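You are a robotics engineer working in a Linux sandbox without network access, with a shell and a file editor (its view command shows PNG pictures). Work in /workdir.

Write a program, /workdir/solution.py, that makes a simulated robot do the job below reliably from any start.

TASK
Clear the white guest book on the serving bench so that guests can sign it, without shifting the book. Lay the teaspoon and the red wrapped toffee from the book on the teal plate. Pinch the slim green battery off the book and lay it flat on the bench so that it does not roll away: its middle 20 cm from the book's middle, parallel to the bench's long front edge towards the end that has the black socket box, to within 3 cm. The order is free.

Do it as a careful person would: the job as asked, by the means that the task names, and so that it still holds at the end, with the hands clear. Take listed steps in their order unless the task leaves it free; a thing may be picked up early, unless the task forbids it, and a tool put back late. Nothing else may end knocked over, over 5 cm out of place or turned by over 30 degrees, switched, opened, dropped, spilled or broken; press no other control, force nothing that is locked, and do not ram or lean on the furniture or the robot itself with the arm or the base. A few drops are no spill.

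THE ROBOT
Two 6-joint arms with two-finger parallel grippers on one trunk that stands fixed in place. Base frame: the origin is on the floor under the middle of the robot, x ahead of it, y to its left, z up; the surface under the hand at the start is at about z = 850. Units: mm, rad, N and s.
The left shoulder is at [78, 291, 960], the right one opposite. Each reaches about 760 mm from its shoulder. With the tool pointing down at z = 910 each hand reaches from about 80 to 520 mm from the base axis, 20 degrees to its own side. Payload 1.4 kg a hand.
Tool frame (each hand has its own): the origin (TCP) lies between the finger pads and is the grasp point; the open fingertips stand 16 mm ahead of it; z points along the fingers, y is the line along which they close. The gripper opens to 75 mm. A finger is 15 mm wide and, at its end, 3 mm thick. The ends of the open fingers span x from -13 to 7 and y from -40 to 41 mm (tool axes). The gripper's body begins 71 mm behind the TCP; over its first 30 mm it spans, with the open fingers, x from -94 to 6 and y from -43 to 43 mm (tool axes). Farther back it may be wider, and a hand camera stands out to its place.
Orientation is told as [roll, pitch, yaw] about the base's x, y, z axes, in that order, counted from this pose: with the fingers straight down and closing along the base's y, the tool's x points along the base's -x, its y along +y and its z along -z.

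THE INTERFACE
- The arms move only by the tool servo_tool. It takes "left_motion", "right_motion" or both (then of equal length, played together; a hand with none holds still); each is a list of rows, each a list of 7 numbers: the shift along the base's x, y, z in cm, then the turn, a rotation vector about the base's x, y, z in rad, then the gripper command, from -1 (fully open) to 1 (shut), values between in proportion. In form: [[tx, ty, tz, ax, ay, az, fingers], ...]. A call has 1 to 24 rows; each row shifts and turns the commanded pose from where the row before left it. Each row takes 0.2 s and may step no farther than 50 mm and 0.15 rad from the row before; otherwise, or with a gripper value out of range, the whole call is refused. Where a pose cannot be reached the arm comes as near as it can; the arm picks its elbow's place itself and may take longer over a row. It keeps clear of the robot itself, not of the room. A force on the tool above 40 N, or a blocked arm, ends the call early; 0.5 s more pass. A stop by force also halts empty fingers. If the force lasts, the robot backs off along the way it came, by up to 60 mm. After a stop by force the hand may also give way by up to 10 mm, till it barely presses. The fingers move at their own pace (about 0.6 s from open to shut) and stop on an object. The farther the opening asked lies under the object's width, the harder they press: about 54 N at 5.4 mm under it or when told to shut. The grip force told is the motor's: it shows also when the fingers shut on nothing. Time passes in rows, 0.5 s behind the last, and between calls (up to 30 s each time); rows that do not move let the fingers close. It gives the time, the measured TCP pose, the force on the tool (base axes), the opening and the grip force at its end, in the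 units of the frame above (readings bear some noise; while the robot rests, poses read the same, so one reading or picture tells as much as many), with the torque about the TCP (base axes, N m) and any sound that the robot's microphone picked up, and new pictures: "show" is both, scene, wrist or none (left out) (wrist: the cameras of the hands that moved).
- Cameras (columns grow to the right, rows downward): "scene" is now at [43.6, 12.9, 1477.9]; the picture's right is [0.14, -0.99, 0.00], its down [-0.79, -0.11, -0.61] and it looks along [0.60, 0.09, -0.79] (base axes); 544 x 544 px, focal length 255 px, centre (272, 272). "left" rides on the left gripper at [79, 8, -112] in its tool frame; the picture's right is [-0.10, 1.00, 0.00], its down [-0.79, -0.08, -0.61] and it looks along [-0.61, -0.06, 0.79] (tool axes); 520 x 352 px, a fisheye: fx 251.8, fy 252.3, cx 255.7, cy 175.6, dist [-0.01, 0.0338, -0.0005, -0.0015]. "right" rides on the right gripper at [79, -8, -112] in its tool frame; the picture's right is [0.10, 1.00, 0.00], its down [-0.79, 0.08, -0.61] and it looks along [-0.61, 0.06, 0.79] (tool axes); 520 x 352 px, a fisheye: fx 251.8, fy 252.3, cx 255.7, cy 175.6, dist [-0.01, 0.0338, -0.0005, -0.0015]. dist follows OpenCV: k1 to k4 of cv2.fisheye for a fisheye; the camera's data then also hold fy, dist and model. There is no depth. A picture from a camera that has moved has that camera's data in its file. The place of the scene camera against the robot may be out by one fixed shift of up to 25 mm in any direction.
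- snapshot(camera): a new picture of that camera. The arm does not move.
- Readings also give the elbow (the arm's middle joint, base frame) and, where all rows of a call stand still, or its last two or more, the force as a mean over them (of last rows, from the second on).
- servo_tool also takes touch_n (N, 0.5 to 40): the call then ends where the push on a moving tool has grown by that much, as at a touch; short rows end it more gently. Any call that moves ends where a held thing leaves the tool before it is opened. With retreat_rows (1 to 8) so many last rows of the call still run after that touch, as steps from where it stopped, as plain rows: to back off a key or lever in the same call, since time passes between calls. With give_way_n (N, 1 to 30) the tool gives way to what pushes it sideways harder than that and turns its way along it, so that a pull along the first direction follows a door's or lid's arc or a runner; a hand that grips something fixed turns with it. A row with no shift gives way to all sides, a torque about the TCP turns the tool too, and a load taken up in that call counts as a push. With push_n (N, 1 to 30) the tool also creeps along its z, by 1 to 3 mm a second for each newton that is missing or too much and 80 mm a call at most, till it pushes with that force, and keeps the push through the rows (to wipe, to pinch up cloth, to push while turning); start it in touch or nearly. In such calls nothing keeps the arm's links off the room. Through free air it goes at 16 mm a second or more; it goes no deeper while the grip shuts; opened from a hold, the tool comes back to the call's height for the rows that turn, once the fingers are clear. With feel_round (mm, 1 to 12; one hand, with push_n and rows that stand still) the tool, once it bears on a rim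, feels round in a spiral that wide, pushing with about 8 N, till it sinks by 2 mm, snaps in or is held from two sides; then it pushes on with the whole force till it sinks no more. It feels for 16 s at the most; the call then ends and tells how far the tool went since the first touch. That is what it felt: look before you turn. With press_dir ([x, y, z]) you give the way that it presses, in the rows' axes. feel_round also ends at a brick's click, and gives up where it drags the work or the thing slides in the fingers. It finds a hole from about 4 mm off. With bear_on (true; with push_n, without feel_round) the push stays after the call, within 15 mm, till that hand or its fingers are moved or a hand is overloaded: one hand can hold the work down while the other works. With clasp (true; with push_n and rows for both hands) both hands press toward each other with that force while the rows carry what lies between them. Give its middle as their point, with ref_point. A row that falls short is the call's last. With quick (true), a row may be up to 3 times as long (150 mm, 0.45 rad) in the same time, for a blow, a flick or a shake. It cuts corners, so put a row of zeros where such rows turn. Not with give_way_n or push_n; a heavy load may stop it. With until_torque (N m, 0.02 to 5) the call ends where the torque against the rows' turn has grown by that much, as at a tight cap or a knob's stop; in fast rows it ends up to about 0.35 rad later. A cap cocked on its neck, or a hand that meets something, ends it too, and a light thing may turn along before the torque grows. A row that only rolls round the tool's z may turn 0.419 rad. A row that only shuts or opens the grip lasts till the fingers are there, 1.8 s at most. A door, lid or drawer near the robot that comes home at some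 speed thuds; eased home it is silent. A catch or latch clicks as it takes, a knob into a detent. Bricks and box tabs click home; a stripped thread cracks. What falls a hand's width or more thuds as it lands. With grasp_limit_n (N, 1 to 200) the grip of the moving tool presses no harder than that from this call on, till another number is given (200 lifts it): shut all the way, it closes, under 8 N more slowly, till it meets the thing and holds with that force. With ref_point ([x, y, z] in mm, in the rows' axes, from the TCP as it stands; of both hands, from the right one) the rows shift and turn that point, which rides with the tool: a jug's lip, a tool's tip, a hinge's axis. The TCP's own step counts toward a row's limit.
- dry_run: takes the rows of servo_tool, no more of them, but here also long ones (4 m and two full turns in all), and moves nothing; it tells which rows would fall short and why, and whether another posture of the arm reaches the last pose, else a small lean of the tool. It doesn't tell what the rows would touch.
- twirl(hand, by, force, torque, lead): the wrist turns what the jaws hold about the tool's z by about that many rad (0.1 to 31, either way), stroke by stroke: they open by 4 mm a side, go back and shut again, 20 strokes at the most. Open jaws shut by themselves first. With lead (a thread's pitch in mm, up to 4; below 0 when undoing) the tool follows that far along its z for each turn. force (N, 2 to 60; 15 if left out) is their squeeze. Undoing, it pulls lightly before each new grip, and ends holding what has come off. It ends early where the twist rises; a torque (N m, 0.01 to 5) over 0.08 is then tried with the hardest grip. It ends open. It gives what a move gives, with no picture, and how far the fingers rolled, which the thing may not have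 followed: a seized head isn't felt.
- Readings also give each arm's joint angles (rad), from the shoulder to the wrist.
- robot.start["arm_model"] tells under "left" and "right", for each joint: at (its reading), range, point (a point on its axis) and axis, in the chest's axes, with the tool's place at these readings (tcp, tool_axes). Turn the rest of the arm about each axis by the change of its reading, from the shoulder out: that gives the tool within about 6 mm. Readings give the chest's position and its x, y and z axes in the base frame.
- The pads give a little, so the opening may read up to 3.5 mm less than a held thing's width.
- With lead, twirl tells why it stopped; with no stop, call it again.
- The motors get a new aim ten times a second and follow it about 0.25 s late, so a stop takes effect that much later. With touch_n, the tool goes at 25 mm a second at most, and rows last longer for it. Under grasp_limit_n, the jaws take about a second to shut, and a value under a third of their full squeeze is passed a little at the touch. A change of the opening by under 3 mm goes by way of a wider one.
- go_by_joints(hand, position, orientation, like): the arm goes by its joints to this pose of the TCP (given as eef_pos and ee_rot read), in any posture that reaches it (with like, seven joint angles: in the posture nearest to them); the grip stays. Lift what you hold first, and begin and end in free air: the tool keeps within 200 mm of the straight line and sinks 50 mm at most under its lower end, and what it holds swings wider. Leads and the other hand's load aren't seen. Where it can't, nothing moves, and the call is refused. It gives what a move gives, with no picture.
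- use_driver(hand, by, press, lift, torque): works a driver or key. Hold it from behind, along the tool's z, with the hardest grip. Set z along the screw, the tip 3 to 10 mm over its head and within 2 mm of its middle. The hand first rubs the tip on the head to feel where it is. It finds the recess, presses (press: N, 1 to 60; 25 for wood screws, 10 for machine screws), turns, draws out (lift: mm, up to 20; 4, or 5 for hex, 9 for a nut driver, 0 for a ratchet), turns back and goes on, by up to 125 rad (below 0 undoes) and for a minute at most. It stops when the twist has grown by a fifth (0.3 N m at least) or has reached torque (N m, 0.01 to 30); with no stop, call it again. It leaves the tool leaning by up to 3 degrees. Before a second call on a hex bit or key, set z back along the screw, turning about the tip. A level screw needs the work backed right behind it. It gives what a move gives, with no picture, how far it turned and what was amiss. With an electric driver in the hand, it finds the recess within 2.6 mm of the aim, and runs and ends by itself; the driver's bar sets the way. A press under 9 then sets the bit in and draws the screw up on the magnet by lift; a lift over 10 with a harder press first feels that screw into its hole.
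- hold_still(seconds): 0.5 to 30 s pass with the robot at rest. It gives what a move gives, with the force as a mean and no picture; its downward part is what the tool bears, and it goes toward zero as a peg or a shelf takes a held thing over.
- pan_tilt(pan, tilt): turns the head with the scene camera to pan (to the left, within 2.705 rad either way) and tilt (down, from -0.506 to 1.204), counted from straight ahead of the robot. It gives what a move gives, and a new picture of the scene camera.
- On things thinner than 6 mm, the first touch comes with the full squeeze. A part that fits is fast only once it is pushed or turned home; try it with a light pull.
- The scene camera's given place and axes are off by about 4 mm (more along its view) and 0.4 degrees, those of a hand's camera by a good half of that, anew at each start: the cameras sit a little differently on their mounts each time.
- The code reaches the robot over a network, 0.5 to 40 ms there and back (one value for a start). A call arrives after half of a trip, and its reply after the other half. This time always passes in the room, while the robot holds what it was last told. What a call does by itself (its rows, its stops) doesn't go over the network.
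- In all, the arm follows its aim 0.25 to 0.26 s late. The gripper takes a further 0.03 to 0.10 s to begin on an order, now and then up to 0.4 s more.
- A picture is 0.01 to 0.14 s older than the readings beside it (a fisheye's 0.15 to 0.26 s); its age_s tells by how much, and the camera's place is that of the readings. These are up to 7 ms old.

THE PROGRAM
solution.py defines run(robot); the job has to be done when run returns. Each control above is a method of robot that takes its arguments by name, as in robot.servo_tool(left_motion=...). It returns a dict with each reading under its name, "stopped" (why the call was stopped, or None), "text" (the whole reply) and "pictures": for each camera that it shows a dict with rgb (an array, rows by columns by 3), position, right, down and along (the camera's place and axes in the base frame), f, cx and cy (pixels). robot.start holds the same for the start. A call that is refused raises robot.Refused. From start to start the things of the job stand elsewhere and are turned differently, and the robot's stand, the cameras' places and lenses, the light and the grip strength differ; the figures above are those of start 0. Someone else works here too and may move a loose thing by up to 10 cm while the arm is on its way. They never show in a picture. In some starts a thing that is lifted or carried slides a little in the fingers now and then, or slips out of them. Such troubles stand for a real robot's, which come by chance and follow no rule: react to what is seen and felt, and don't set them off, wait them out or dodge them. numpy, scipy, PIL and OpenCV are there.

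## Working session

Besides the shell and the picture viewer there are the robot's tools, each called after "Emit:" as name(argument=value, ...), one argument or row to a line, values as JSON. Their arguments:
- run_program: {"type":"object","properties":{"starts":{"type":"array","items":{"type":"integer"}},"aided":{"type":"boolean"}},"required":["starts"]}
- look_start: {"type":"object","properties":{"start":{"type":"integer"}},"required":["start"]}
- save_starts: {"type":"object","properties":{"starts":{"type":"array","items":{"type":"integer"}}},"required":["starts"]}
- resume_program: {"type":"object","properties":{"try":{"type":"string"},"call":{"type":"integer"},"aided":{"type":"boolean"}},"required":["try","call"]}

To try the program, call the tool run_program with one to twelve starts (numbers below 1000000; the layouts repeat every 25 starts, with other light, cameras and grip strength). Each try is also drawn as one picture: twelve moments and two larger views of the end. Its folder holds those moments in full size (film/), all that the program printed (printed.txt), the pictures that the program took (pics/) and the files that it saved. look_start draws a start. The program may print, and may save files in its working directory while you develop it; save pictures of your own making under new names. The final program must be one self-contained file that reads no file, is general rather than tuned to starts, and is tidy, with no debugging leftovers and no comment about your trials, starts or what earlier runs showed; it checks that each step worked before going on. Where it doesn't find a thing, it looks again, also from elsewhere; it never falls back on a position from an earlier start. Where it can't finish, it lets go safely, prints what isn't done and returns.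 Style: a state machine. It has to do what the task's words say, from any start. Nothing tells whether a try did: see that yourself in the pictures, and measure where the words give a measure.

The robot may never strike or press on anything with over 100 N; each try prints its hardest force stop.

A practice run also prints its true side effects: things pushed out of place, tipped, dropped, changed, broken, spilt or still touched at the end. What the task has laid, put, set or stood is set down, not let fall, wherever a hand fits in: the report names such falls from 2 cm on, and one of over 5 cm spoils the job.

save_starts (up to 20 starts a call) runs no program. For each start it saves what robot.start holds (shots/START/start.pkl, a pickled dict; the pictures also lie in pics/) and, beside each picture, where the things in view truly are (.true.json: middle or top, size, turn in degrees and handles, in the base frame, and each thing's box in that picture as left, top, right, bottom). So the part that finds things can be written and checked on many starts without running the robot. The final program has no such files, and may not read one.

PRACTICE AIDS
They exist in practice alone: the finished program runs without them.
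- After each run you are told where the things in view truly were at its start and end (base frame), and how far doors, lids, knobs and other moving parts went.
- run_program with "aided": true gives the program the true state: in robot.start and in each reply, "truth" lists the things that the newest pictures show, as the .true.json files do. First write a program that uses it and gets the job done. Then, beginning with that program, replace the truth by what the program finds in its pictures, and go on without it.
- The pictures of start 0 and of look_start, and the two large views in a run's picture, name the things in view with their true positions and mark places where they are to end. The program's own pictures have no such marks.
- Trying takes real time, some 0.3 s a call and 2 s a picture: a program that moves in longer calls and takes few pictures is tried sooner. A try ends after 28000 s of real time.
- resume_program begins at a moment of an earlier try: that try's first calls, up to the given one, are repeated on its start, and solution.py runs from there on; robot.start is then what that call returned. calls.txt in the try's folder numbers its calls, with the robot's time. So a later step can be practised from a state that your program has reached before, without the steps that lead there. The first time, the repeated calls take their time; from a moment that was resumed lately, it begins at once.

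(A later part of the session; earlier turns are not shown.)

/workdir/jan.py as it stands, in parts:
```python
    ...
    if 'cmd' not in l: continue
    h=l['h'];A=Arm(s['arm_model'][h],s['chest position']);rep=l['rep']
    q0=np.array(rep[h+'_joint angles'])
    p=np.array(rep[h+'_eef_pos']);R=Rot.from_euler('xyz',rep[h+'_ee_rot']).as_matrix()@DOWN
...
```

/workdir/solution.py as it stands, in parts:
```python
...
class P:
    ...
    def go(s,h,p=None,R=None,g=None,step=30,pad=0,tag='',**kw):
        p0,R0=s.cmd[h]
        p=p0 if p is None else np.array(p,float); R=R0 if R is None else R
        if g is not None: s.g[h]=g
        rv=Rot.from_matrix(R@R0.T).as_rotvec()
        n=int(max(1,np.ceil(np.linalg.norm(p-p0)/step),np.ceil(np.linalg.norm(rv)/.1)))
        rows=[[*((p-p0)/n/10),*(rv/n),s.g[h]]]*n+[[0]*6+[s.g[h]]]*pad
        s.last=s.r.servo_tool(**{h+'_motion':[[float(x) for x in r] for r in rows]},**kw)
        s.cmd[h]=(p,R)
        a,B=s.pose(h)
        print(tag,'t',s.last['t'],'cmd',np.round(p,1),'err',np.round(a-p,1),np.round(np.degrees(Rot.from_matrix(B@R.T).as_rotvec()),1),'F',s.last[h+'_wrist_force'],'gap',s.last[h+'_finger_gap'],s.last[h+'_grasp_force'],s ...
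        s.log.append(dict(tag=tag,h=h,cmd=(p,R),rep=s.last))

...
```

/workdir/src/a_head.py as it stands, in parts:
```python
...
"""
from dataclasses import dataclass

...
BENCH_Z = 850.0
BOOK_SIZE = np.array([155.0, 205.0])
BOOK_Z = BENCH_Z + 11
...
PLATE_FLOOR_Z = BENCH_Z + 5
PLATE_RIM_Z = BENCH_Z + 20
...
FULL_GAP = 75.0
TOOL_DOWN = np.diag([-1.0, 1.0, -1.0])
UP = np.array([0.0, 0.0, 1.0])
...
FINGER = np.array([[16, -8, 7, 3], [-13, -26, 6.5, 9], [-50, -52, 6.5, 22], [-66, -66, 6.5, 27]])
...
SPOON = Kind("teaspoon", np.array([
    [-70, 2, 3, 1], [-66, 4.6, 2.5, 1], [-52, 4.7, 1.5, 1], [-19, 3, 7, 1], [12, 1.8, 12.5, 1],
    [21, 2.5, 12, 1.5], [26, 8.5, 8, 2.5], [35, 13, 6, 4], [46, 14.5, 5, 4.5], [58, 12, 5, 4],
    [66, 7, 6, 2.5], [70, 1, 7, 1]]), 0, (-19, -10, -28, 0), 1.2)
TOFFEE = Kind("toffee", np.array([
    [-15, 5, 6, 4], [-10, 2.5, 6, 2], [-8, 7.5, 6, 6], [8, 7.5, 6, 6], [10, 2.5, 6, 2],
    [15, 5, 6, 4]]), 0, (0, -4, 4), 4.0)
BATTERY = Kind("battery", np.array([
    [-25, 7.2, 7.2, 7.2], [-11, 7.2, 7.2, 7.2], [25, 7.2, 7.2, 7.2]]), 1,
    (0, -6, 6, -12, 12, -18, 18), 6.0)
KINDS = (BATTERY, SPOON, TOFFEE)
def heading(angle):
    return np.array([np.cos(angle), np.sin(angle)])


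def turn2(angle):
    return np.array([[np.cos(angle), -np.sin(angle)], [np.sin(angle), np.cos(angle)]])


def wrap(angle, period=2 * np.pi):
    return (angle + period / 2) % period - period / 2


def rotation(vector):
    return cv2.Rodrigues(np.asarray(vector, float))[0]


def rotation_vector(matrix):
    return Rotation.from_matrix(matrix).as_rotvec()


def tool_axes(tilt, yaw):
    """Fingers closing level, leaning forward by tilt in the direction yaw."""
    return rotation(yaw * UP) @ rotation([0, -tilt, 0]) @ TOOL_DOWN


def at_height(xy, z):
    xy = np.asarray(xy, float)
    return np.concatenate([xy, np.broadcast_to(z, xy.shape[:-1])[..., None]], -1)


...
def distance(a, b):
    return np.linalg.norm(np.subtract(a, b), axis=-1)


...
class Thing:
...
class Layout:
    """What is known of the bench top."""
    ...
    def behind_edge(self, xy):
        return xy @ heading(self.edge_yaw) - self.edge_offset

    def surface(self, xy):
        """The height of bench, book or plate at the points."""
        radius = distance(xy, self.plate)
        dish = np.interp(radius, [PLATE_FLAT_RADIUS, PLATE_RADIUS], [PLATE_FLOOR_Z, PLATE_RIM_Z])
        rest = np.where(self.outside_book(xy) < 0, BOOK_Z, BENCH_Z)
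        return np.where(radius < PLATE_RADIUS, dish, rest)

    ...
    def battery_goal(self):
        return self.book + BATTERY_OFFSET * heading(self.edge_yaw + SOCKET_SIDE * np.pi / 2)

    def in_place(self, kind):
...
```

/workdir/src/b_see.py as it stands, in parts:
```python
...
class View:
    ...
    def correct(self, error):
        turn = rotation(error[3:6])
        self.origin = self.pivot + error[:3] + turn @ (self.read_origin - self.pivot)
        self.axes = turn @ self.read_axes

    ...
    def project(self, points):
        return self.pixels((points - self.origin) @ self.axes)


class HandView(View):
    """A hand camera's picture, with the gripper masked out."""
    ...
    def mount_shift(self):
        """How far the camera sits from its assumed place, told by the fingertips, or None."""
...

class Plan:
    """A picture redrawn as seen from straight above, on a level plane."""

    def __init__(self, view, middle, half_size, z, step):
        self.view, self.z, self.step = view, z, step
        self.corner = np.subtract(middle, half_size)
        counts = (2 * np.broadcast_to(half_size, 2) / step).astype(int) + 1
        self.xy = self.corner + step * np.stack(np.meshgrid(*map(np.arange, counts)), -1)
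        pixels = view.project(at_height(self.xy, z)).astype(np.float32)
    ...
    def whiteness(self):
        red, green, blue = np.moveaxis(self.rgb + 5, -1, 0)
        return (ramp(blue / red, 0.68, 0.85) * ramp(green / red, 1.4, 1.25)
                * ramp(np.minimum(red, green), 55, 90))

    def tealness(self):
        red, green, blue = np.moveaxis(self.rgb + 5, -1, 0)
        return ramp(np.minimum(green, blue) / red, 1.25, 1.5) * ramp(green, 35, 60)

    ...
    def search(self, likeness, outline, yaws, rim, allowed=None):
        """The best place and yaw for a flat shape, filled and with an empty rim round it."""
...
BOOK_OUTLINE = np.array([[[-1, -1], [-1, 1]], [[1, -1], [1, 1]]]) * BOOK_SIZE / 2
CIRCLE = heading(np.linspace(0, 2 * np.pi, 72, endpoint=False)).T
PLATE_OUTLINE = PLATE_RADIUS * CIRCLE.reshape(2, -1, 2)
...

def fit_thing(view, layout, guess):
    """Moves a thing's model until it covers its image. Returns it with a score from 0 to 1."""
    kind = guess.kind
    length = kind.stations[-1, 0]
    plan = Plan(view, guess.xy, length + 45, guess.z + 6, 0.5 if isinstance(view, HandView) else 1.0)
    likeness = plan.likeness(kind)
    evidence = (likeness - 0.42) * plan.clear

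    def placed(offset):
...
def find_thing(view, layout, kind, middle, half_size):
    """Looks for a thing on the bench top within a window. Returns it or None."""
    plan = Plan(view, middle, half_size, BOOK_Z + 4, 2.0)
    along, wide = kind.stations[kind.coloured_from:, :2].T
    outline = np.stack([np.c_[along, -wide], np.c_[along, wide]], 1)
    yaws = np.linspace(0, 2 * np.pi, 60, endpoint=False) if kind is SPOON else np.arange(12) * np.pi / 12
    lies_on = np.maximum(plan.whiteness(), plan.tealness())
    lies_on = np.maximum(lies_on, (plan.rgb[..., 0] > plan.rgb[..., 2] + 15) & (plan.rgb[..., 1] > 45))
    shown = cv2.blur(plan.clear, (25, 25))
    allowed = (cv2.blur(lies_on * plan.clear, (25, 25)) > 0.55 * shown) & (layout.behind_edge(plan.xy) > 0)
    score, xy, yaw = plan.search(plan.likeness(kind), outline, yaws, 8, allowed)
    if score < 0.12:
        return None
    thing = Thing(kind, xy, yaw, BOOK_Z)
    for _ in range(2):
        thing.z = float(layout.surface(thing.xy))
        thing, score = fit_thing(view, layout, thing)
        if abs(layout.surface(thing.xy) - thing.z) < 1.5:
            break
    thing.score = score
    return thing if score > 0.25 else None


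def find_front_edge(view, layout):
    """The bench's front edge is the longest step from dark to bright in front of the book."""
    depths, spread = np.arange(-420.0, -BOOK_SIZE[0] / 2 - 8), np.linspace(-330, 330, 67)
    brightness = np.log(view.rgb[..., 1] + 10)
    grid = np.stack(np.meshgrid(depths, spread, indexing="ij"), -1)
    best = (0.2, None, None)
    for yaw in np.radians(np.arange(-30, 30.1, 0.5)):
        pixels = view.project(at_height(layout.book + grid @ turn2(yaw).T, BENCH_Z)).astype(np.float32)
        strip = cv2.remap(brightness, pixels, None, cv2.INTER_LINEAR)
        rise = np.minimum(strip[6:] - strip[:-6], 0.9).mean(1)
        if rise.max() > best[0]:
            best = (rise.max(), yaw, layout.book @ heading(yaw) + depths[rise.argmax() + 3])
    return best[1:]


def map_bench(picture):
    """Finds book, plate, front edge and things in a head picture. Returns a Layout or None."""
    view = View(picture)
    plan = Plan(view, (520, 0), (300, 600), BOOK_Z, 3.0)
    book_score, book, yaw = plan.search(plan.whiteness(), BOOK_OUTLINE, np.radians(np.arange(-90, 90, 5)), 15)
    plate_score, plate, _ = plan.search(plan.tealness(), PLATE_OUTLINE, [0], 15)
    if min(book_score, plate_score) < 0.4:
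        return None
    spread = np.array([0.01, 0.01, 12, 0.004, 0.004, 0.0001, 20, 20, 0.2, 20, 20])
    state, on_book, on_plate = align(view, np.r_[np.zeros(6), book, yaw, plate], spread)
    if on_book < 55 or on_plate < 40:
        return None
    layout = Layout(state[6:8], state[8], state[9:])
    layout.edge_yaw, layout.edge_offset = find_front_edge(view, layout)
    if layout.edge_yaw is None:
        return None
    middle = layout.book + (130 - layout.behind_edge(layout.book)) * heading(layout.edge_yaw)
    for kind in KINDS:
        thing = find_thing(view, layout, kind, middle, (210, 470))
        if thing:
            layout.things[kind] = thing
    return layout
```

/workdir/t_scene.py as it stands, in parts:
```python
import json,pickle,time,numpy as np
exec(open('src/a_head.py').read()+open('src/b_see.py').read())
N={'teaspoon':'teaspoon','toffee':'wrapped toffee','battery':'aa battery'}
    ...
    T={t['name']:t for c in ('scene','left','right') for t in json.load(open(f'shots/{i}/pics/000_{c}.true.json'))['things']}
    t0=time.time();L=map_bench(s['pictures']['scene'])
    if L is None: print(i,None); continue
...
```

```bash
cd /workdir/src; sed -i 's/class Plan:/class TopView:/; s/= Plan(/= TopView(/; s/\bplan\b/top/g' b_see.py
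python3 - <<'E'
s=open('b_see.py').read()
a=s.index('def find_front_edge'); b=s.index('def map_bench')
s=s[:a]+'''def find_front_edge(view, layout):
    """The bench's front edge is the long, straight step from dark to bright before the book."""
    depths, spread = np.arange(-330.0, -BOOK_SIZE[0] / 2 - 8), np.linspace(-330, 330, 67)
    grid = np.stack(np.meshgrid(depths, spread, indexing="ij"), -1)
    best = (15, None, None)
    for yaw in np.radians(np.arange(-30, 30.1, 0.5)):
        pixels = view.project(at_height(layout.book + grid @ turn2(yaw).T, BENCH_Z)).astype(np.float32)
        strip = cv2.remap(view.rgb, pixels, None, cv2.INTER_LINEAR)[..., 1]
        rise = np.minimum(strip[6:] - strip[:-6], 90).mean(1)
        if rise.max() > best[0]:
            best = (rise.max(), yaw, layout.book @ heading(yaw) + depths[rise.argmax() + 3])
    return best[1:]


'''+s[b:]
s=s.replace("return thing if score > 0.25 else None","return thing if score > (0.3 if isinstance(view, HandView) else 0.17) else None")
open('b_see.py','w').write(s)
E
cat > c_arm.py <<'E'
# ---------------------------------------------------------------- moving

class Interrupted(Exception):
    """A move was cut short, or can't be made."""


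class Arm:
    """One arm. Poses are true ones, in the frame of the layout: the read pose plus its error."""

    FRICTION_LAG = np.array([3.0, 12.0, 9.0, 6.5, 5.0, 4.0]) * 1e-3
    ELBOW, LEAST_ELBOW_BEND = 2, 0.5

    def __init__(self, robot, side):
        self.robot, self.side = robot, side
        model, chest = robot.start["arm_model"][side], np.array(robot.start["chest position"])
        self.real = np.linalg.norm(model["axis"], axis=1) > 0.5
        self.model_angles, self.limits, axes, points = (
            np.array(model[key], float)[self.real] for key in ("at", "range", "axis", "point"))
        self.joint_axes, self.joint_points = axes / distance(axes, 0)[:, None], points + chest
        self.model_tcp = model["tcp"] + chest
        self.model_tool = Rotation.from_matrix(np.array(model["tool_axes"]).T).as_matrix()
        self.shoulder = self.joint_points[0, :2]
        self.reply = robot.start
        self.error = np.zeros(6)        # true pose less read pose: a shift and a turn about the TCP
        self.error_known = False
        self.mount_shifts = []
        self.lead = np.zeros(6)         # how far each joint's command is ahead of the joint
        self.opening = FULL_GAP
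        self.parked = False

    def forward(self, angles):
        """The TCP, the tool's axes and the Jacobian at these joint angles."""
        turn, shift, axes, points = np.eye(3), np.zeros(3), [], []
        for axis, point, change in zip(self.joint_axes, self.joint_points, angles - self.model_angles):
            axes.append(turn @ axis)
            points.append(turn @ point + shift)
            turn = turn @ rotation(axis * change)
            shift = points[-1] - turn @ point
        tcp = turn @ self.model_tcp + shift
        return tcp, turn @ self.model_tool, np.c_[np.cross(axes, tcp - points), axes].T

    def inverse(self, tcp, tool, angles):
        """The joint angles for a read pose, starting from the given ones, or None."""
        weights = np.repeat([1.0, 200.0], 3)
        lowest, highest = self.limits.T.copy()
        lowest[self.ELBOW] = 0.28
        for _ in range(20):
            at, axes, jacobian = self.forward(angles)
            miss = weights * np.r_[tcp - at, rotation_vector(tool @ axes.T)]
            if np.abs(miss).max() < 0.02:
                return angles
            jacobian = weights[:, None] * jacobian
            step = np.linalg.solve(jacobian.T @ jacobian + 20 * np.eye(6), jacobian.T @ miss)
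            angles = np.clip(angles + step / max(1, np.abs(step).max() / 0.5), lowest, highest)
        return None

    def as_read(self, tcp, tool):
        return tcp - self.error[:3], rotation(-self.error[3:]) @ tool

    def reaches(self, tcp, tool):
        """Whether the pose can be taken with some room left in every joint."""
        angles = self.inverse(*self.as_read(tcp, tool), self.model_angles)
        return (angles is not None and angles[self.ELBOW] > self.LEAST_ELBOW_BEND
                and np.abs(angles[:, None] - self.limits).min() > 0.06)

    def reading(self, name):
        return self.reply[f"{self.side}_{name}"]

    @property
    def gap(self):
        return self.reading("finger_gap")

    @property
    def read_pose(self):
        turn = Rotation.from_euler("xyz", self.reading("ee_rot")).as_matrix()
        return np.array(self.reading("eef_pos"), float), turn @ TOOL_DOWN

    @property
    def tcp(self):
        return self.read_pose[0] + self.error[:3]

    @property
    def tool(self):
        return rotation(self.error[3:]) @ self.read_pose[1]

    @property
    def angles(self):
        read = np.array(self.reading("joint angles"))[self.real]
        exact = self.inverse(*self.read_pose, read)
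        return read if exact is None else exact

    def play(self, steps, **options):
        """Sends steps of the commanded pose (mm, rad), cut to the sizes that a call takes."""
        rows = []
        for step in np.array(steps, float):
            parts = int(max(distance(step[:3], 0) / 45, distance(step[3:], 0) / 0.14)) + 1
            row = [*(step[:3] / parts / 10), *(step[3:] / parts), 1 - 2 * self.opening / FULL_GAP]
            rows += [[float(value) for value in row]] * parts
        for first in range(0, len(rows), 24):
            self.reply = self.robot.servo_tool(**{f"{self.side}_motion": rows[first:first + 24]}, **options)
            self.parked = False
            if self.reply["stopped"]:
                self.lead = np.zeros(6)
                raise Interrupted(self.reply["stopped"])

    def follow(self, path):
        """Leads the joints along a path, each ahead of its aim by the lag that friction gives."""
        poses = [self.forward(path[0] + self.lead)]
        for before, angles in zip(path, path[1:]):
            self.lead = np.clip(self.lead + 6 * (angles - before), -self.FRICTION_LAG, self.FRICTION_LAG)
            poses.append(self.forward(angles + self.lead))
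        self.play([np.r_[b[0] - a[0], rotation_vector(b[1] @ a[1].T)] for a, b in zip(poses, poses[1:])])
        self.lead = self.lead + 0.3 * (path[-1] - self.angles)

    def move(self, tcp, tool, pace=20.0):
        """Goes straight to a pose, easing in and out, at a mean pace in mm a row."""
        start, start_tool = self.read_pose
        goal, goal_tool = self.as_read(tcp, tool)
        turn = rotation_vector(goal_tool @ start_tool.T)
        count = int(max(distance(goal, start) / pace, distance(turn, 0) / 0.07)) + 1
        path = [self.angles]
        for part in 0.5 - 0.5 * np.cos(np.pi * np.arange(1, count + 1) / count):
            angles = self.inverse(start + part * (goal - start), rotation(part * turn) @ start_tool, path[-1])
            if angles is not None:
                path.append(angles)
        if angles is None:
            raise Interrupted("the pose is out of reach")
        self.follow(path)

    def settle(self, tcp, tool, pace, within):
        """Moves to a pose and corrects until the readings agree. Returns whether they do."""
        for _ in range(4):
            self.move(tcp, tool, pace)
            if np.all(np.abs(self.tcp - tcp) < within):
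                return True
        return False

    def nudge(self, sideways):
        """Shifts the hand along its closing line, by the first joint alone where that serves."""
        angles, line = self.angles, self.tool[:, 1]
        lever = self.forward(angles)[2][:3, 0] @ line
        if abs(lever) > 200:
            self.follow([angles, angles + np.eye(6)[0] * sideways / lever])
        else:
            self.move(self.tcp + sideways * line, self.tool)

    def rise_to(self, z, pace=8.0):
        """Goes straight up, as far towards z as the arm reaches."""
        tcp, tool = self.tcp, self.tool
        for height in np.arange(z, tcp[2] + 3, -8.0):
            goal = at_height(tcp[:2], height)
            if self.inverse(*self.as_read(goal, tool), self.angles) is not None:
                self.move(goal, tool, pace)
                return

    def touch_down(self, expected_z):
        """Sinks in small steps till the hand stops following, then takes the pressure off."""
        step, heights = 2.0, [self.tcp[2]]
        while heights[-1] > expected_z - 12:
            self.play([[0, 0, -step, 0, 0, 0]])
            heights.append(self.tcp[2])
            behind = step * np.arange(len(heights)) + heights
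            pressed = behind[-1] - behind[-6:].min()
            stalled = len(heights) > 2 and heights[-3] - heights[-1] < 0.5 * step
            if stalled and (heights[-1] < expected_z + 2.5 or pressed > 8):
                self.play([[0, 0, pressed, 0, 0, 0]])
                return True
        return False

    def set_fingers(self, opening, rows=2, **options):
        self.opening = float(np.clip(opening, 0, FULL_GAP))
        self.play(np.zeros((rows, 6)), **options)

    def park(self):
        """Lifts the hand off the bench and draws it aside, out of the head camera's view."""
        if self.parked:
            return
        self.rise_to(BOOK_Z + 75)
        tcp, outward = self.tcp, np.sign(self.shoulder[1])
        if tcp[2] < BOOK_Z + 120:
            inward = 70 * (self.shoulder - tcp[:2]) / distance(self.shoulder, tcp[:2])
            self.move(at_height(tcp[:2] + inward, BOOK_Z + 110), self.tool)
        self.opening = FULL_GAP
        self.move(np.array([290, 450 * outward, 1010.0]), tool_axes(0.2, 0.3 * outward), 26)
        self.parked = True

    def view(self):
        """A new picture from the hand, with the camera's mount checked against the fingertips."""
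        self.reply = self.robot.snapshot(camera=self.side)
        picture = self.reply["pictures"][self.side]

        def corrected():
            mount_error = np.median(self.mount_shifts, axis=0) if self.mount_shifts else np.zeros(3)
            return HandView(picture, *self.read_pose, self.gap, mount_error), mount_error

        view, mount_error = corrected()
        shift = view.mount_shift() if self.opening > 0 else None
        if shift is None:
            return view
        self.mount_shifts.append(mount_error + shift)
        return corrected()[0]


E
cat > d_plan.py <<'E'
# ---------------------------------------------------------------- planning

PAD = np.array([0.0, 0.0, 9.5])     # the middle of what the pads cover of a low thing, in the tool
CAMERA = np.array([79.0, 0.0, -112.0])
TIP_CLEARANCE = 2.2
LOOK_HEIGHT, READY_HEIGHT = 48.0, 22.0
TILTS = np.radians([25, 29, 33, 37, 41, 44, 47, 50])


@dataclass
class Grip:
    """A way to pinch a thing: where along it, the hand's yaw against it, opening and tilt."""
    along: float
    aside: float
    yaw: float
    opening: float
    tilt: float = 0.0

    def pose(self, thing):
        tool = tool_axes(self.tilt, thing.yaw + self.yaw)
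        point = thing.point(self.along) + self.aside * heading(thing.yaw + np.pi / 2)
        tip_drop = -(tool @ [FINGER[0, 2], 0, FINGER[0, 0]])[2]
        return at_height(point - (tool @ PAD)[:2], thing.z + TIP_CLEARANCE + tip_drop), tool


@dataclass
class Transfer:
    arm: Arm
    grip: Grip
    goal: Thing
    goal_tilt: float
    cost: float


def crowding(layout, thing, grip):
    """How near the fingers come to anything else while they sink and close: 0 is free, 1 a hit."""
    point = thing.point(grip.along) + grip.aside * heading(thing.yaw + np.pi / 2)
    for margin, verdict in ((0, 1.0), (2, 0.5), (4, 0.2), (8, 0.05)):
        ahead = np.linspace(-9 - margin, 9 + margin, 9)
        aside = np.linspace(-1, 1, 41) * (grip.opening / 2 + 4 + margin)
        swept = point + np.stack(np.meshgrid(ahead, aside), -1) @ turn2(thing.yaw + grip.yaw).T
        if layout.top(swept, thing.kind).max() > thing.z + 4:
            return verdict
    return 0.0


def grips(layout, thing):
    """The least crowded grip for each yaw of the hand, with its cost, the best first."""
    kind, options = thing.kind, []
    along, wide = kind.stations[:, :2].T
    slants = (0,) if kind is SPOON else (0, -0.25, 0.25)
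    for slant in slants:
        choices = [(rank + (22 - spare) / 4, Grip(place, 0, slant, 2 * np.interp(place, along, wide) + spare))
                   for rank, place in enumerate(kind.pinches) for spare in (22, 15, 9)]
        options.append([(cost + 30 * abs(slant), grip) for cost, grip in choices])
    if kind is not SPOON:
        options.append([(15 + abs(aside), Grip(0, aside, np.pi / 2, 2 * along[-1] + 16))
                        for aside in (0, -3, 3, -6, 6)])
    best = [min(((cost + 100 * crowding(layout, thing, grip), grip) for cost, grip in choices),
                key=lambda option: option[0]) for choices in options]
    both_ways = [(cost, replace(grip, yaw=grip.yaw + flip)) for cost, grip in best for flip in (0, np.pi)]
    return sorted(both_ways, key=lambda option: option[0])


def workable(layout, arm, thing, grip):
    """Whether the arm reaches the grip and the way down to it, with its camera clear."""
    tcp, tool = grip.pose(thing)
    camera = tcp + tool @ CAMERA
    under_camera = layout.top(camera[:2] + 22 * CIRCLE[::6], thing.kind).max()
    return (camera[2] - 24 > under_camera
            and arm.reaches(tcp + (LOOK_HEIGHT - 10) * UP, tool) and arm.reaches(tcp, tool))


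def elbow_room(layout, thing):
    """The least distance from a thing's middle line to that of any other."""
    def line(some):
        return some.point(np.linspace(*some.kind.stations[[0, -1], 0], 15))
    return min([distance(line(thing)[:, None], line(other)).min()
                for other in layout.things.values() if other.kind is not thing.kind], default=np.inf)


def final_places(layout, kind, yaw):
    """Where the thing may end, lying at this yaw, with a cost each."""
    if kind is BATTERY:
        spots = layout.battery_goal() + np.vstack([[0, 0], 12 * CIRCLE[::12]])
        places = [Thing(kind, spot, yaw, BENCH_Z) for spot in spots]
        return [(distance(place.xy, spots[0]) / 4, place) for place in places
                if elbow_room(layout, place) > 22 and layout.surface(place.xy) == BENCH_Z]
    aside = heading(yaw + np.pi / 2)
    if kind is SPOON:
        spots = [(abs(shift) / 5, layout.plate + shift * aside) for shift in (0, -15, 15, -30, 30)]
    else:
        spots = [(0, layout.plate + 46 * way) for way in CIRCLE[::6]] + [(2, layout.plate)]
    places = [(cost, Thing(kind, spot, yaw, PLATE_FLOOR_Z)) for cost, spot in spots]
    return [(cost + max(0, 44 - elbow_room(layout, place)) / 2, place) for cost, place in places
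            if elbow_room(layout, place) > 26]


def relay_places(layout, thing, yaw):
    """Level, free places before the robot where the other hand can take the thing over."""
    places = []
    for spot in np.mgrid[380:620:20, -120:140:20].reshape(2, -1).T.astype(float):
        place = Thing(thing.kind, spot, yaw, float(layout.surface(spot)))
        ends = place.point(thing.kind.stations[[0, -1], 0] * 0.8)
        around = np.vstack([ends, spot + 30 * CIRCLE[::6]])
        if (np.all(layout.surface(around) == place.z) and layout.behind_edge(around).min() > 30
                and elbow_room(layout, place) > 35 and distance(spot, thing.xy) > 40):
            places.append((40 + (spot[0] + abs(spot[1])) / 20, place))
    return places


def plan_goal(layout, arm, thing, grip, relay):
    """The best place and tilt to set the thing down at with this grip, with its cost, or None."""
    tilt = min(grip.tilt, max(TILTS[3], grip.tilt - 0.2)) if thing.kind is TOFFEE else grip.tilt
    target = layout.battery_goal() if thing.kind is BATTERY else layout.plate
    outward = np.arctan2(*(target - arm.shoulder)[::-1])
    square = layout.edge_yaw if thing.kind is BATTERY else outward
    options = []
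    for extra, yaw in ((0, thing.yaw), (3, square - grip.yaw)):
        places = relay_places(layout, thing, yaw) if relay else final_places(layout, thing.kind, yaw)
        twist = abs(wrap(yaw + grip.yaw - square))
        options += [(cost + extra + 6 * twist ** 2 + distance(place.xy, thing.xy) / 100, place)
                    for cost, place in places]
    for cost, place in sorted(options, key=lambda option: option[0])[:6]:
        if workable(layout, arm, place, replace(grip, tilt=tilt)):
            return place, tilt, cost
    return None


def plan_transfer(layout, arms, thing):
    """Chooses arm, grip and goal for a thing: straight to its place if possible. Or None."""
    options = [option for option in grips(layout, thing) if option[0] < 100]
    for relay in (False, True):
        best = None
        for arm in arms:
            outward = np.arctan2(*(thing.xy - arm.shoulder)[::-1])
            for cost, grip in options:
                twist = abs(wrap(thing.yaw + grip.yaw - outward))
                for tilt in TILTS if twist < 2.0 else ():
                    so_far = cost + 3 * twist + 25 * (tilt - TILTS[0])
                    if best and so_far > best.cost:
                        break
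                    tilted = replace(grip, tilt=tilt)
                    goal = workable(layout, arm, thing, tilted) and plan_goal(layout, arm, thing, tilted, relay)
                    if goal and (not best or so_far + goal[2] < best.cost):
                        best = Transfer(arm, tilted, goal[0], goal[1], so_far + goal[2])
        if best:
            return best
    return None


E
cat > e_job.py <<'E'
# ---------------------------------------------------------------- the job

class State(Enum):
    SURVEY = auto()
    CHOOSE = auto()
    APPROACH = auto()
    STRADDLE = auto()
    PINCH = auto()
    CARRY = auto()
    SET_DOWN = auto()
    RELEASE = auto()
    RECOVER = auto()
    FINISH = auto()
    END = auto()


class Job:
    HEAD_POSES = ((0.1, 0.95), (-0.2, 0.85), (0.35, 1.05), (0.0, 0.7))
    MOST_ATTEMPTS = 6
    GRIP_FORCE = 25.0

    def __init__(self, robot):
        self.robot = robot
        self.arms = [Arm(robot, side) for side in ("left", "right")]
        self.layout = None
        self.attempts = dict.fromkeys(KINDS, 0)
        self.kind = self.transfer = None
        self.held_at = None         # the point under the held thing's middle, in the tool
        self.troubles = 0

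    def run(self):
        state = State.SURVEY
        while state is not State.END:
            try:
                state = getattr(self, state.name.lower())()
            except (Interrupted, self.robot.Refused) as trouble:
                print(f"{state.name.lower()}: {trouble}")
                self.troubles += 1
                state = State.END if state is State.FINISH else State.RECOVER
        left = [kind.name for kind in KINDS if not (self.layout and self.layout.in_place(kind))]
        print("Not done: " + ", ".join(left) if left else "Done: the book is clear and all things are in place.")

    @property
    def arm(self):
        return self.transfer.arm

    @property
    def thing(self):
        return self.layout.things[self.kind]

    def holding(self):
        return self.held_at is not None and self.arm.gap > self.kind.least_gap

    def look(self, arm):
        """Takes a hand picture and corrects the hand's error and the plate's place from it."""
        layout, view = self.layout, arm.view()
        guess = np.r_[arm.error, layout.book, layout.book_yaw, layout.plate]
        view.correct(guess)
        if not arm.error_known:
            top = TopView(view, layout.book, 190, BOOK_Z, 2.5)
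            _, book, _ = top.search(top.whiteness(), BOOK_OUTLINE, [layout.book_yaw], 15,
                                    distance(top.xy, layout.book) < 50)
            guess[:2] += layout.book - book
            view.correct(guess)
        top = TopView(view, layout.plate, 240, PLATE_RIM_Z, 2.5)
        score, plate, _ = top.search(top.tealness(), PLATE_OUTLINE, [0], 15, distance(top.xy, layout.plate) < 130)
        if score > 0.45 and distance(plate, layout.plate) > 12:
            guess[9:] = plate
        shift, turn = (4, 0.02) if arm.error_known else (10, 0.05)
        spread = np.array([shift] * 3 + [turn] * 3 + [0.01, 0.01, 1e-4, 6, 6])
        state, on_book, on_plate = align(view, guess, spread)
        if on_book < 22 and not (arm.error_known and on_plate >= 22):
            view.correct(arm.error)
            return view, False
        arm.error, arm.error_known = state[:6], True
        if on_plate >= 22:
            layout.plate = state[9:]
        return view, True

    def sight(self):
        """Looks at the thing in hand's reach and its neighbours. Returns how far it has shifted."""
        view, aligned = self.look(self.arm)
        if not aligned and not self.arm.error_known:
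            raise Interrupted("the book isn't where it was")
        before = self.thing
        for kind, known in list(self.layout.things.items()):
            if distance(known.xy, before.xy) < 130:
                thing, score = fit_thing(view, known)
                if score < 0.45 or self.layout.surface(thing.xy) != known.z:
                    thing = find_thing(view, self.layout, kind, known.xy, 130 + kind.stations[-1, 0])
                if thing:
                    self.layout.things[kind] = thing
                elif kind is self.kind:
                    raise Interrupted(f"the {kind.name} isn't where it was")
        return distance(self.thing.xy, before.xy)

    def survey(self):
        """With both hands out of the way, maps the bench; looks from elsewhere for what's missing."""
        for arm in self.arms:
            arm.park()
        self.layout = None
        for pan, tilt in self.HEAD_POSES:
            layout = map_bench(self.robot.pan_tilt(pan=pan, tilt=tilt)["pictures"]["scene"])
            if layout and self.layout:
                self.layout.things = {**layout.things, **self.layout.things}
            self.layout = self.layout or layout
            if self.layout and len(self.layout.things) == len(KINDS):
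                break
        return State.CHOOSE if self.layout else State.FINISH

    def choose(self):
        """Takes the first thing that is out of place and can be got at."""
        transfers = []
        for kind in KINDS:
            if kind in self.layout.things and not self.layout.in_place(kind) \
                    and self.attempts[kind] < self.MOST_ATTEMPTS:
                transfer = plan_transfer(self.layout, self.arms, self.layout.things[kind])
                if transfer:
                    transfers.append(transfer)
                    if transfer.cost < 25:
                        break
        if not transfers:
            return State.FINISH
        self.transfer = min(transfers, key=lambda transfer: transfer.cost)
        self.kind = self.transfer.goal.kind
        self.attempts[self.kind] += 1
        return State.APPROACH

    def approach(self):
        """Hovers over the thing and looks, until the thing is where the hand expects it."""
        arm = self.arm
        for _ in range(4):
            tcp, tool = self.transfer.grip.pose(self.thing)
            tcp[2] = max(tcp[2] + LOOK_HEIGHT - 10, BOOK_Z + 56)
            if arm.parked:
                back = 60 * (arm.shoulder - tcp[:2]) / distance(arm.shoulder, tcp[:2])
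                arm.move(tcp + [*back, 35], tool, 26)
            arm.opening = self.transfer.grip.opening
            arm.move(tcp, tool, 14)
            self.sight()
            transfer = plan_transfer(self.layout, [arm], self.thing)
            if transfer is None or transfer.cost > self.transfer.cost + 30:
                raise Interrupted(f"the {self.kind.name} needs another plan")
            self.transfer = transfer
            goal, goal_tool = transfer.grip.pose(self.thing)
            if distance(goal[:2], arm.tcp[:2]) < 35 and distance(rotation_vector(goal_tool @ arm.tool.T), 0) < 0.3:
                return State.STRADDLE
        raise Interrupted(f"the {self.kind.name} doesn't keep still")

    def straddle(self):
        """Lowers the open fingers round the thing, just clear of what it lies on."""
        arm, grip = self.arm, self.transfer.grip
        arm.opening = grip.opening
        tcp, tool = grip.pose(self.thing)
        arm.settle(tcp + READY_HEIGHT * UP, tool, 10, 3)
        if self.sight() > 8:
            return State.APPROACH
        tcp, tool = grip.pose(self.thing)
        if distance(tcp[:2], arm.tcp[:2]) > 3.5:
            arm.settle(tcp + READY_HEIGHT * UP, tool, 6, 2.5)
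        arm.move(tcp + 5 * UP, tool, 5)
        for _ in range(3):
            arm.settle(tcp, tool, 3, np.array([2.5, 2.5, 1.2]))
            if self.sight() > 8:
                arm.rise_to(tcp[2] + READY_HEIGHT + 10)
                return State.APPROACH
            tcp, tool = grip.pose(self.thing)
            if distance(tcp[:2], arm.tcp[:2]) < 4 and abs(tcp[2] - arm.tcp[2]) < 1.8:
                return State.PINCH
        raise Interrupted(f"the fingers don't get round the {self.kind.name}")

    def pinch(self):
        """Centres the fingers, so that closing doesn't push the thing, and shuts them."""
        arm, thing = self.arm, self.thing
        point = at_height(thing.point(self.transfer.grip.along), thing.z + 7)
        for _ in range(6):
            off_centre = (point - arm.tcp) @ arm.tool[:, 1]
            if abs(off_centre) < (0.35 if self.kind is SPOON else 1.2):
                break
            arm.nudge(off_centre)
        self.held_at = arm.tool.T @ (at_height(thing.xy, thing.z) - arm.tcp)
        arm.set_fingers(0, 6, grasp_limit_n=self.GRIP_FORCE)
        if not self.holding():
            raise Interrupted(f"the fingers missed the {self.kind.name}")
        return State.CARRY

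    def goal_pose(self, lift):
        goal = self.transfer.goal
        tool = tool_axes(self.transfer.goal_tilt, goal.yaw + self.transfer.grip.yaw)
        return at_height(goal.xy, goal.z + lift) - tool @ self.held_at, tool

    def carry(self):
        """Carries the thing just clear of what is on the way, and checks that the goal holds."""
        arm, layout = self.arm, self.layout
        for _ in range(3):
            goal, start = self.transfer.goal, arm.tcp + arm.tool @ self.held_at
            way = np.linspace(start[:2], goal.xy, 30)[:, None, None]
            reach = self.kind.stations[-1, 0] + 15
            swept = way + np.multiply.outer(np.linspace(0, reach, 8), CIRCLE[::4])
            clear_z = layout.top(swept, self.kind).max() + 12
            arm.settle(arm.tcp + (clear_z - start[2]) * UP, arm.tool, 6, 4)
            arm.move(*self.goal_pose(clear_z - goal.z), 13)
            if not self.holding():
                raise Interrupted(f"the {self.kind.name} has slipped out")
            plate = layout.plate
            self.look(arm)
            if self.kind is BATTERY or goal.z != PLATE_FLOOR_Z:
                return State.SET_DOWN
            goal.xy = goal.xy + layout.plate - plate
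            if distance(layout.plate, plate) < 15:
                return State.SET_DOWN
        raise Interrupted("the plate doesn't keep still")

    def set_down(self):
        arm = self.arm
        arm.settle(*self.goal_pose(14), 8, 4)
        arm.move(*self.goal_pose(5), 3)
        if not arm.touch_down(self.goal_pose(0)[0][2]):
            raise Interrupted(f"nothing bears the {self.kind.name}")
        return State.RELEASE

    def release(self):
        """Opens a little and lets the thing come to rest between the fingers, then draws off."""
        arm = self.arm
        self.held_at = None
        width = arm.gap
        arm.set_fingers(width + 5, 5)
        arm.set_fingers(max(self.transfer.grip.opening, width + 12), 3)
        arm.rise_to(arm.tcp[2] + 25, 4)
        return State.SURVEY

    def recover(self):
        """Lets go safely of whatever is held, and starts again from a fresh look."""
        if self.troubles > 14:
            return State.FINISH
        if self.transfer and self.arm.opening == 0:
            if self.holding():
                under = self.arm.tcp + self.arm.tool @ self.held_at
                self.arm.touch_down(self.arm.tcp[2] - under[2] + self.layout.surface(under[:2]))
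                return State.RELEASE
            self.held_at = None
            self.arm.set_fingers(self.transfer.grip.opening, 3)
        return State.SURVEY

    def finish(self):
        for arm in self.arms:
            arm.park()
        return State.END


def run(robot):
    Job(robot).run()
E
sed -i 's/from dataclasses import dataclass/from dataclasses import dataclass, replace\nfrom enum import Enum, auto/' a_head.py
sed -i 's/def fit_thing(view, layout, guess)/def fit_thing(view, guess)/; s/fit_thing(view, layout, thing)/fit_thing(view, thing)/' b_see.py
cat > z_debug.py <<'E'


# ======== development only ========
import pickle as _pk, time as _time
_LOG=[]; _EV=[]
_N={'teaspoon':'teaspoon','toffee':'wrapped toffee','battery':'aa battery'}
def _f(a,n=1): return np.round(np.asarray(a,float),n).tolist()
class _Spy:
    def __init__(s,r): s._r=r; s.start=r.start; s.Refused=r.Refused; s.truth={}; s.t=0; s.n=0; s._see(r.start)
    def _see(s,rep):
        s.t=rep['t']
        if rep.get('pictures'): s.truth.update({t['name']:t for t in rep.get('truth',[])})
    def __getattr__(s,name):
        def call(**kw):
            rep=getattr(s._r,name)(**kw); s.n+=1; s._see(rep); _LOG.append((name,kw,rep))
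            if rep.get('stopped') or 'sound' in rep['text']: print('   !!',s.t,[l for l in rep['text'].split('\n') if not l.startswith(('left_','right_','chest','head','t:'))])
            return rep
        return call
def _wrap(cls,name,after):
    f=getattr(cls,name)
    def g(self,*a,**k):
        out=f(self,*a,**k); after(self,out,*a,**k); return out
    setattr(cls,name,g)
def _things(job):
    L=job.layout;T=job.robot.truth;out=[]
    d=L.book-T['guest book']['centre'][:2] if 'guest book' in T else np.zeros(2)
    for k,t in L.things.items():
        x=f"{k.name[:3]} {_f(t.xy-d)} {np.degrees(wrap(t.yaw)):.1f} z{t.z:.0f} s{getattr(t,'score',0):.2f}"
        if _N[k.name] in T: u=T[_N[k.name]]; x+=f" (true {_f(u['centre'],0)} {u['yaw']:.0f} tilt {u['tilt']})"
        out.append(x)
    return ' | '.join(out)
for _s in State:
    if _s is not State.END:
        def _mk(name,f):
            def g(self):
                print(f'[{self.robot.t:.1f} #{self.robot.n}] {name}'); return f(self)
            return g
        setattr(Job,_s.name.lower(),_mk(_s.name,getattr(Job,_s.name.lower())))
_al=align
def align(view,guess,spread):
    out=_al(view,guess,spread); s=out[0]
    _EV.append(dict(n=len(_LOG),state=s,guess=guess,origin=view.origin,axes=view.axes))
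    print('    align',_f(s[:3]),_f(np.degrees(s[3:6])),'plate',_f(s[9:]-s[6:8]),out[1:]); return out
_ft=fit_thing
def fit_thing(view,guess):
    t,s=_ft(view,guess); t.score=s; return t,s
_wrap(Job,'sight',lambda j,o: print('    sight',_things(j),'mount',_f(j.arm.mount_shifts[-1:]),len(j.arm.mount_shifts)))
_wrap(Job,'survey',lambda j,o: j.layout and print('    survey book',_f(j.layout.book),'edge',_f(np.degrees(j.layout.edge_yaw)),_f(j.layout.book[0]-j.layout.edge_offset),_things(j),'goal miss',_f(j.layout.things[BATTERY].xy-j.layout.battery_goal()) if BATTERY in j.layout.things else None))
def _tr(j,o):
    t=j.transfer
    if t and o is not State.FINISH: print('    plan',j.kind.name,t.arm.side,'along',t.grip.along,'aside',t.grip.aside,'yaw',_f(np.degrees(wrap(t.grip.yaw))),'open',_f(t.grip.opening),'tilt',_f(np.degrees([t.grip.tilt,t.goal_tilt])),'goal',_f(t.goal.xy),_f(np.degrees(wrap(t.goal.yaw))),'cost',_f(t.cost))
_wrap(Job,'choose',_tr);_wrap(Job,'approach',_tr)
_wrap(Arm,'move',lambda a,o,p,R,*x: print('      move',_f(p,0),'err',_f(a.tcp-p),_f(np.degrees(rotation_vector(a.tool@R.T))),'elbow',_f(a.angles[2],2)))
_wrap(Arm,'nudge',lambda a,o,d: print('      nudge',_f(d,2),_f(a.tcp)))
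_wrap(Arm,'set_fingers',lambda a,o,*x,**k: print('      fingers',_f(x[0]),'gap',a.gap,a.reading('grasp_force'),_f(a.tcp)))
_wrap(Arm,'touch_down',lambda a,o,z: print('      touch',o,'z-expected',_f(a.tcp[2]-z),_f([r[2][a.side+'_eef_pos'][2]+a.error[2]-z for r in _LOG[-9:]])))
def run(robot):
    t0=_time.process_time(); job=Job(_Spy(robot))
    try: job.run()
    finally:
        print('cpu',round(_time.process_time()-t0,1)); _pk.dump(dict(start=robot.start,log=_LOG,ev=_EV),open('log.pkl','wb'))
E
cat > ../build.sh <<'E'
#!/bin/bash
cd /workdir; cat src/a_head.py src/b_see.py src/c_arm.py src/d_plan.py src/e_job.py > solution.py
for f in "$@"; do cat src/$f.py >> solution.py; done
python3 -c "import solution" && wc -l solution.py
E
chmod +x ../build.sh; cd ..; ./build.sh
cat > t_plan.py <<'E'
import json,pickle,time
from solution import *
class R: pass
for i in range(25):
    r=R(); r.start=pickle.load(open(f'shots/{i}/start.pkl','rb'))
    T={t['name']:t for c in ('scene','left','right') for t in json.load(open(f'shots/{i}/pics/000_{c}.true.json'))['things']}
    xy=lambda n: np.array(T[n]['centre'][:2])
    L=Layout(xy('guest book'),0,xy('side plate')); L.edge_yaw=0; L.edge_offset=T['serving bench left end']['top'][0]-140
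    for k,n in((SPOON,'teaspoon'),(TOFFEE,'wrapped toffee'),(BATTERY,'aa battery')): L.things[k]=Thing(k,xy(n),0,861.)
    arms=[Arm(r,s) for s in('left','right')]; out=[]
    for k in KINDS:
        t0=time.time(); t=plan_transfer(L,arms,L.things[k])
        if not t: out.append('NONE'); continue
        out.append(f"{t.arm.side[0]} a{t.grip.along} y{np.degrees(wrap(t.grip.yaw)):.0f} t{np.degrees(t.grip.tilt):.0f}/{np.degrees(t.goal_tilt):.0f} g{(t.goal.xy-(L.battery_goal() if k is BATTERY else L.plate)).round()} {np.degrees(t.goal.yaw):.0f} c{t.cost:.0f} {time.time()-t0:.1f}s"); L.things[k]=t.goal
    print(i,' | '.join(out))
E
python3 t_plan.py
```

```text
1106 solution.py
0 r a0 y0 t29/29 g[0. 0.] 0 c5 1.5s | l a-19 y0 t25/25 g[0. 0.] 0 c3 0.1s | l a0 y0 t25/25 g[  0. -46.] 0 c3 0.1s
1 r a0 y0 t25/25 g[0. 0.] 0 c2 0.8s | l a-19 y0 t29/29 g[0. 0.] 0 c5 0.3s | l a0 y0 t44/37 g[  0. -46.] 0 c12 1.2s
2 r a0 y0 t25/25 g[0. 0.] 0 c3 1.2s | l a-19 y0 t25/25 g[0. 0.] 0 c4 0.1s | l a0 y0 t29/29 g[  0. -46.] 0 c6 0.4s
3 r a0 y0 t29/29 g[0. 0.] 0 c5 1.7s | l a-19 y0 t25/25 g[0. 0.] 0 c3 0.1s | l a0 y0 t25/25 g[  0. -46.] 0 c3 0.2s
4 r a0 y0 t25/25 g[0. 0.] 0 c2 1.0s | l a-19 y0 t29/29 g[0. 0.] 0 c6 0.6s | l a0 y0 t41/37 g[  0. -46.] 0 c11 1.7s
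5 r a0 y0 t29/29 g[0. 0.] 0 c4 0.7s | l a-19 y0 t33/33 g[0. 0.] 0 c7 0.2s | l a0 y0 t44/37 g[  0. -46.] 0 c12 1.0s
6 r a0 y0 t41/41 g[0. 0.] 0 c10 1.9s | l a-19 y0 t25/25 g[0. 0.] 0 c3 0.1s | l a0 y0 t29/29 g[  0. -46.] 0 c5 0.2s
7 r a0 y0 t25/25 g[0. 0.] 0 c3 1.6s | l a-19 y0 t25/25 g[0. 0.] 0 c3 0.1s | l a0 y0 t29/29 g[  0. -46.] 0 c6 0.3s
8 r a0 y0 t25/25 g[0. 0.] 0 c3 1.8s | l a-19 y0 t25/25 g[0. 0.] 0 c4 0.3s | l a0 y0 t25/25 g[  0. -46.] 0 c4 0.4s
9 r a0 y0 t25/25 g[0. 0.] 0 c2 0.6s | l a-19 y0 t29/29 g[0. 0.] 0 c5 0.2s | l a0 y0 t41/37 g[  0. -46.] 0 c11 0.9s
10 r a0 y0 t25/25 g[0. 0.] 0 c3 2.0s | l a-19 y0 t25/25 g[0. 0.] 0 c3 0.1s | l a0 y0 t25/25 g[  0. -46.] 0 c4 0.2s
11 r a0 y0 t25/25 g[0. 0.] 0 c3 1.4s | l a-19 y0 t25/25 g[0. 0.] 0 c3 0.1s | l a0 y0 t29/29 g[  0. -46.] 0 c5 0.2s
12 r a0 y0 t25/25 g[0. 0.] 0 c3 1.8s | l a-19 y0 t25/25 g[0. 0.] 0 c3 0.1s | l a0 y0 t25/25 g[  0. -46.] 0 c4 0.2s
13 r a0 y0 t33/33 g[0. 0.] 0 c6 1.6s | l a-19 y0 t25/25 g[0. 0.] 0 c3 0.1s | l a0 y0 t29/29 g[  0. -46.] 0 c5 0.2s
14 r a0 y0 t25/25 g[0. 0.] 0 c3 1.3s | l a-19 y0 t25/25 g[0. 0.] 0 c4 0.1s | l a0 y0 t29/29 g[  0. -46.] 0 c6 0.3s
15 r a0 y0 t33/33 g[0. 0.] 0 c7 2.1s | l a-19 y0 t25/25 g[0. 0.] 0 c3 0.1s | l a0 y0 t25/25 g[  0. -46.] 0 c3 0.1s
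16 r a0 y0 t25/25 g[0. 0.] 0 c3 1.7s | l a-19 y0 t25/25 g[0. 0.] 0 c3 0.1s | l a0 y0 t25/25 g[  0. -46.] 0 c3 0.2s
17 r a0 y0 t25/25 g[0. 0.] 0 c3 1.0s | l a-19 y0 t25/25 g[0. 0.] 0 c3 0.1s | l a0 y0 t37/37 g[  0. -46.] 0 c9 0.5s
18 r a0 y0 t25/25 g[0. 0.] 0 c3 2.7s | l a-19 y0 t25/25 g[0. 0.] 0 c3 0.1s | l a0 y0 t25/25 g[  0. -46.] 0 c4 0.4s
19 r a0 y0 t25/25 g[0. 0.] 0 c3 2.1s | l a-19 y0 t25/25 g[0. 0.] 0 c3 0.1s | l a0 y0 t25/25 g[  0. -46.] 0 c3 0.1s
20 r a0 y0 t29/29 g[0. 0.] 0 c4 0.7s | l a-19 y0 t37/37 g[0. 0.] 0 c9 0.3s | l a0 y0 t47/37 g[  0. -46.] 0 c14 1.2s
21 r a0 y0 t29/29 g[0. 0.] 0 c5 1.7s | l a-19 y0 t25/25 g[0. 0.] 0 c3 0.1s | l a0 y0 t33/33 g[  0. -46.] 0 c7 0.2s
22 r a0 y0 t25/25 g[0. 0.] 0 c2 0.6s | l a-19 y0 t33/33 g[0. 0.] 0 c7 0.5s | l a0 y0 t44/37 g[  0. -46.] 0 c13 1.6s
23 r a0 y0 t25/25 g[0. 0.] 0 c3 1.6s | l a-19 y0 t25/25 g[0. 0.] 0 c5 0.3s | l a0 y0 t25/25 g[  0. -46.] 0 c5 0.3s
24 r a0 y0 t25/25 g[0. 0.] 0 c3 2.1s | l a-19 y0 t25/25 g[0. 0.] 0 c4 0.2s | l a0 y0 t25/25 g[  0. -46.] 0 c4 0.4s
```

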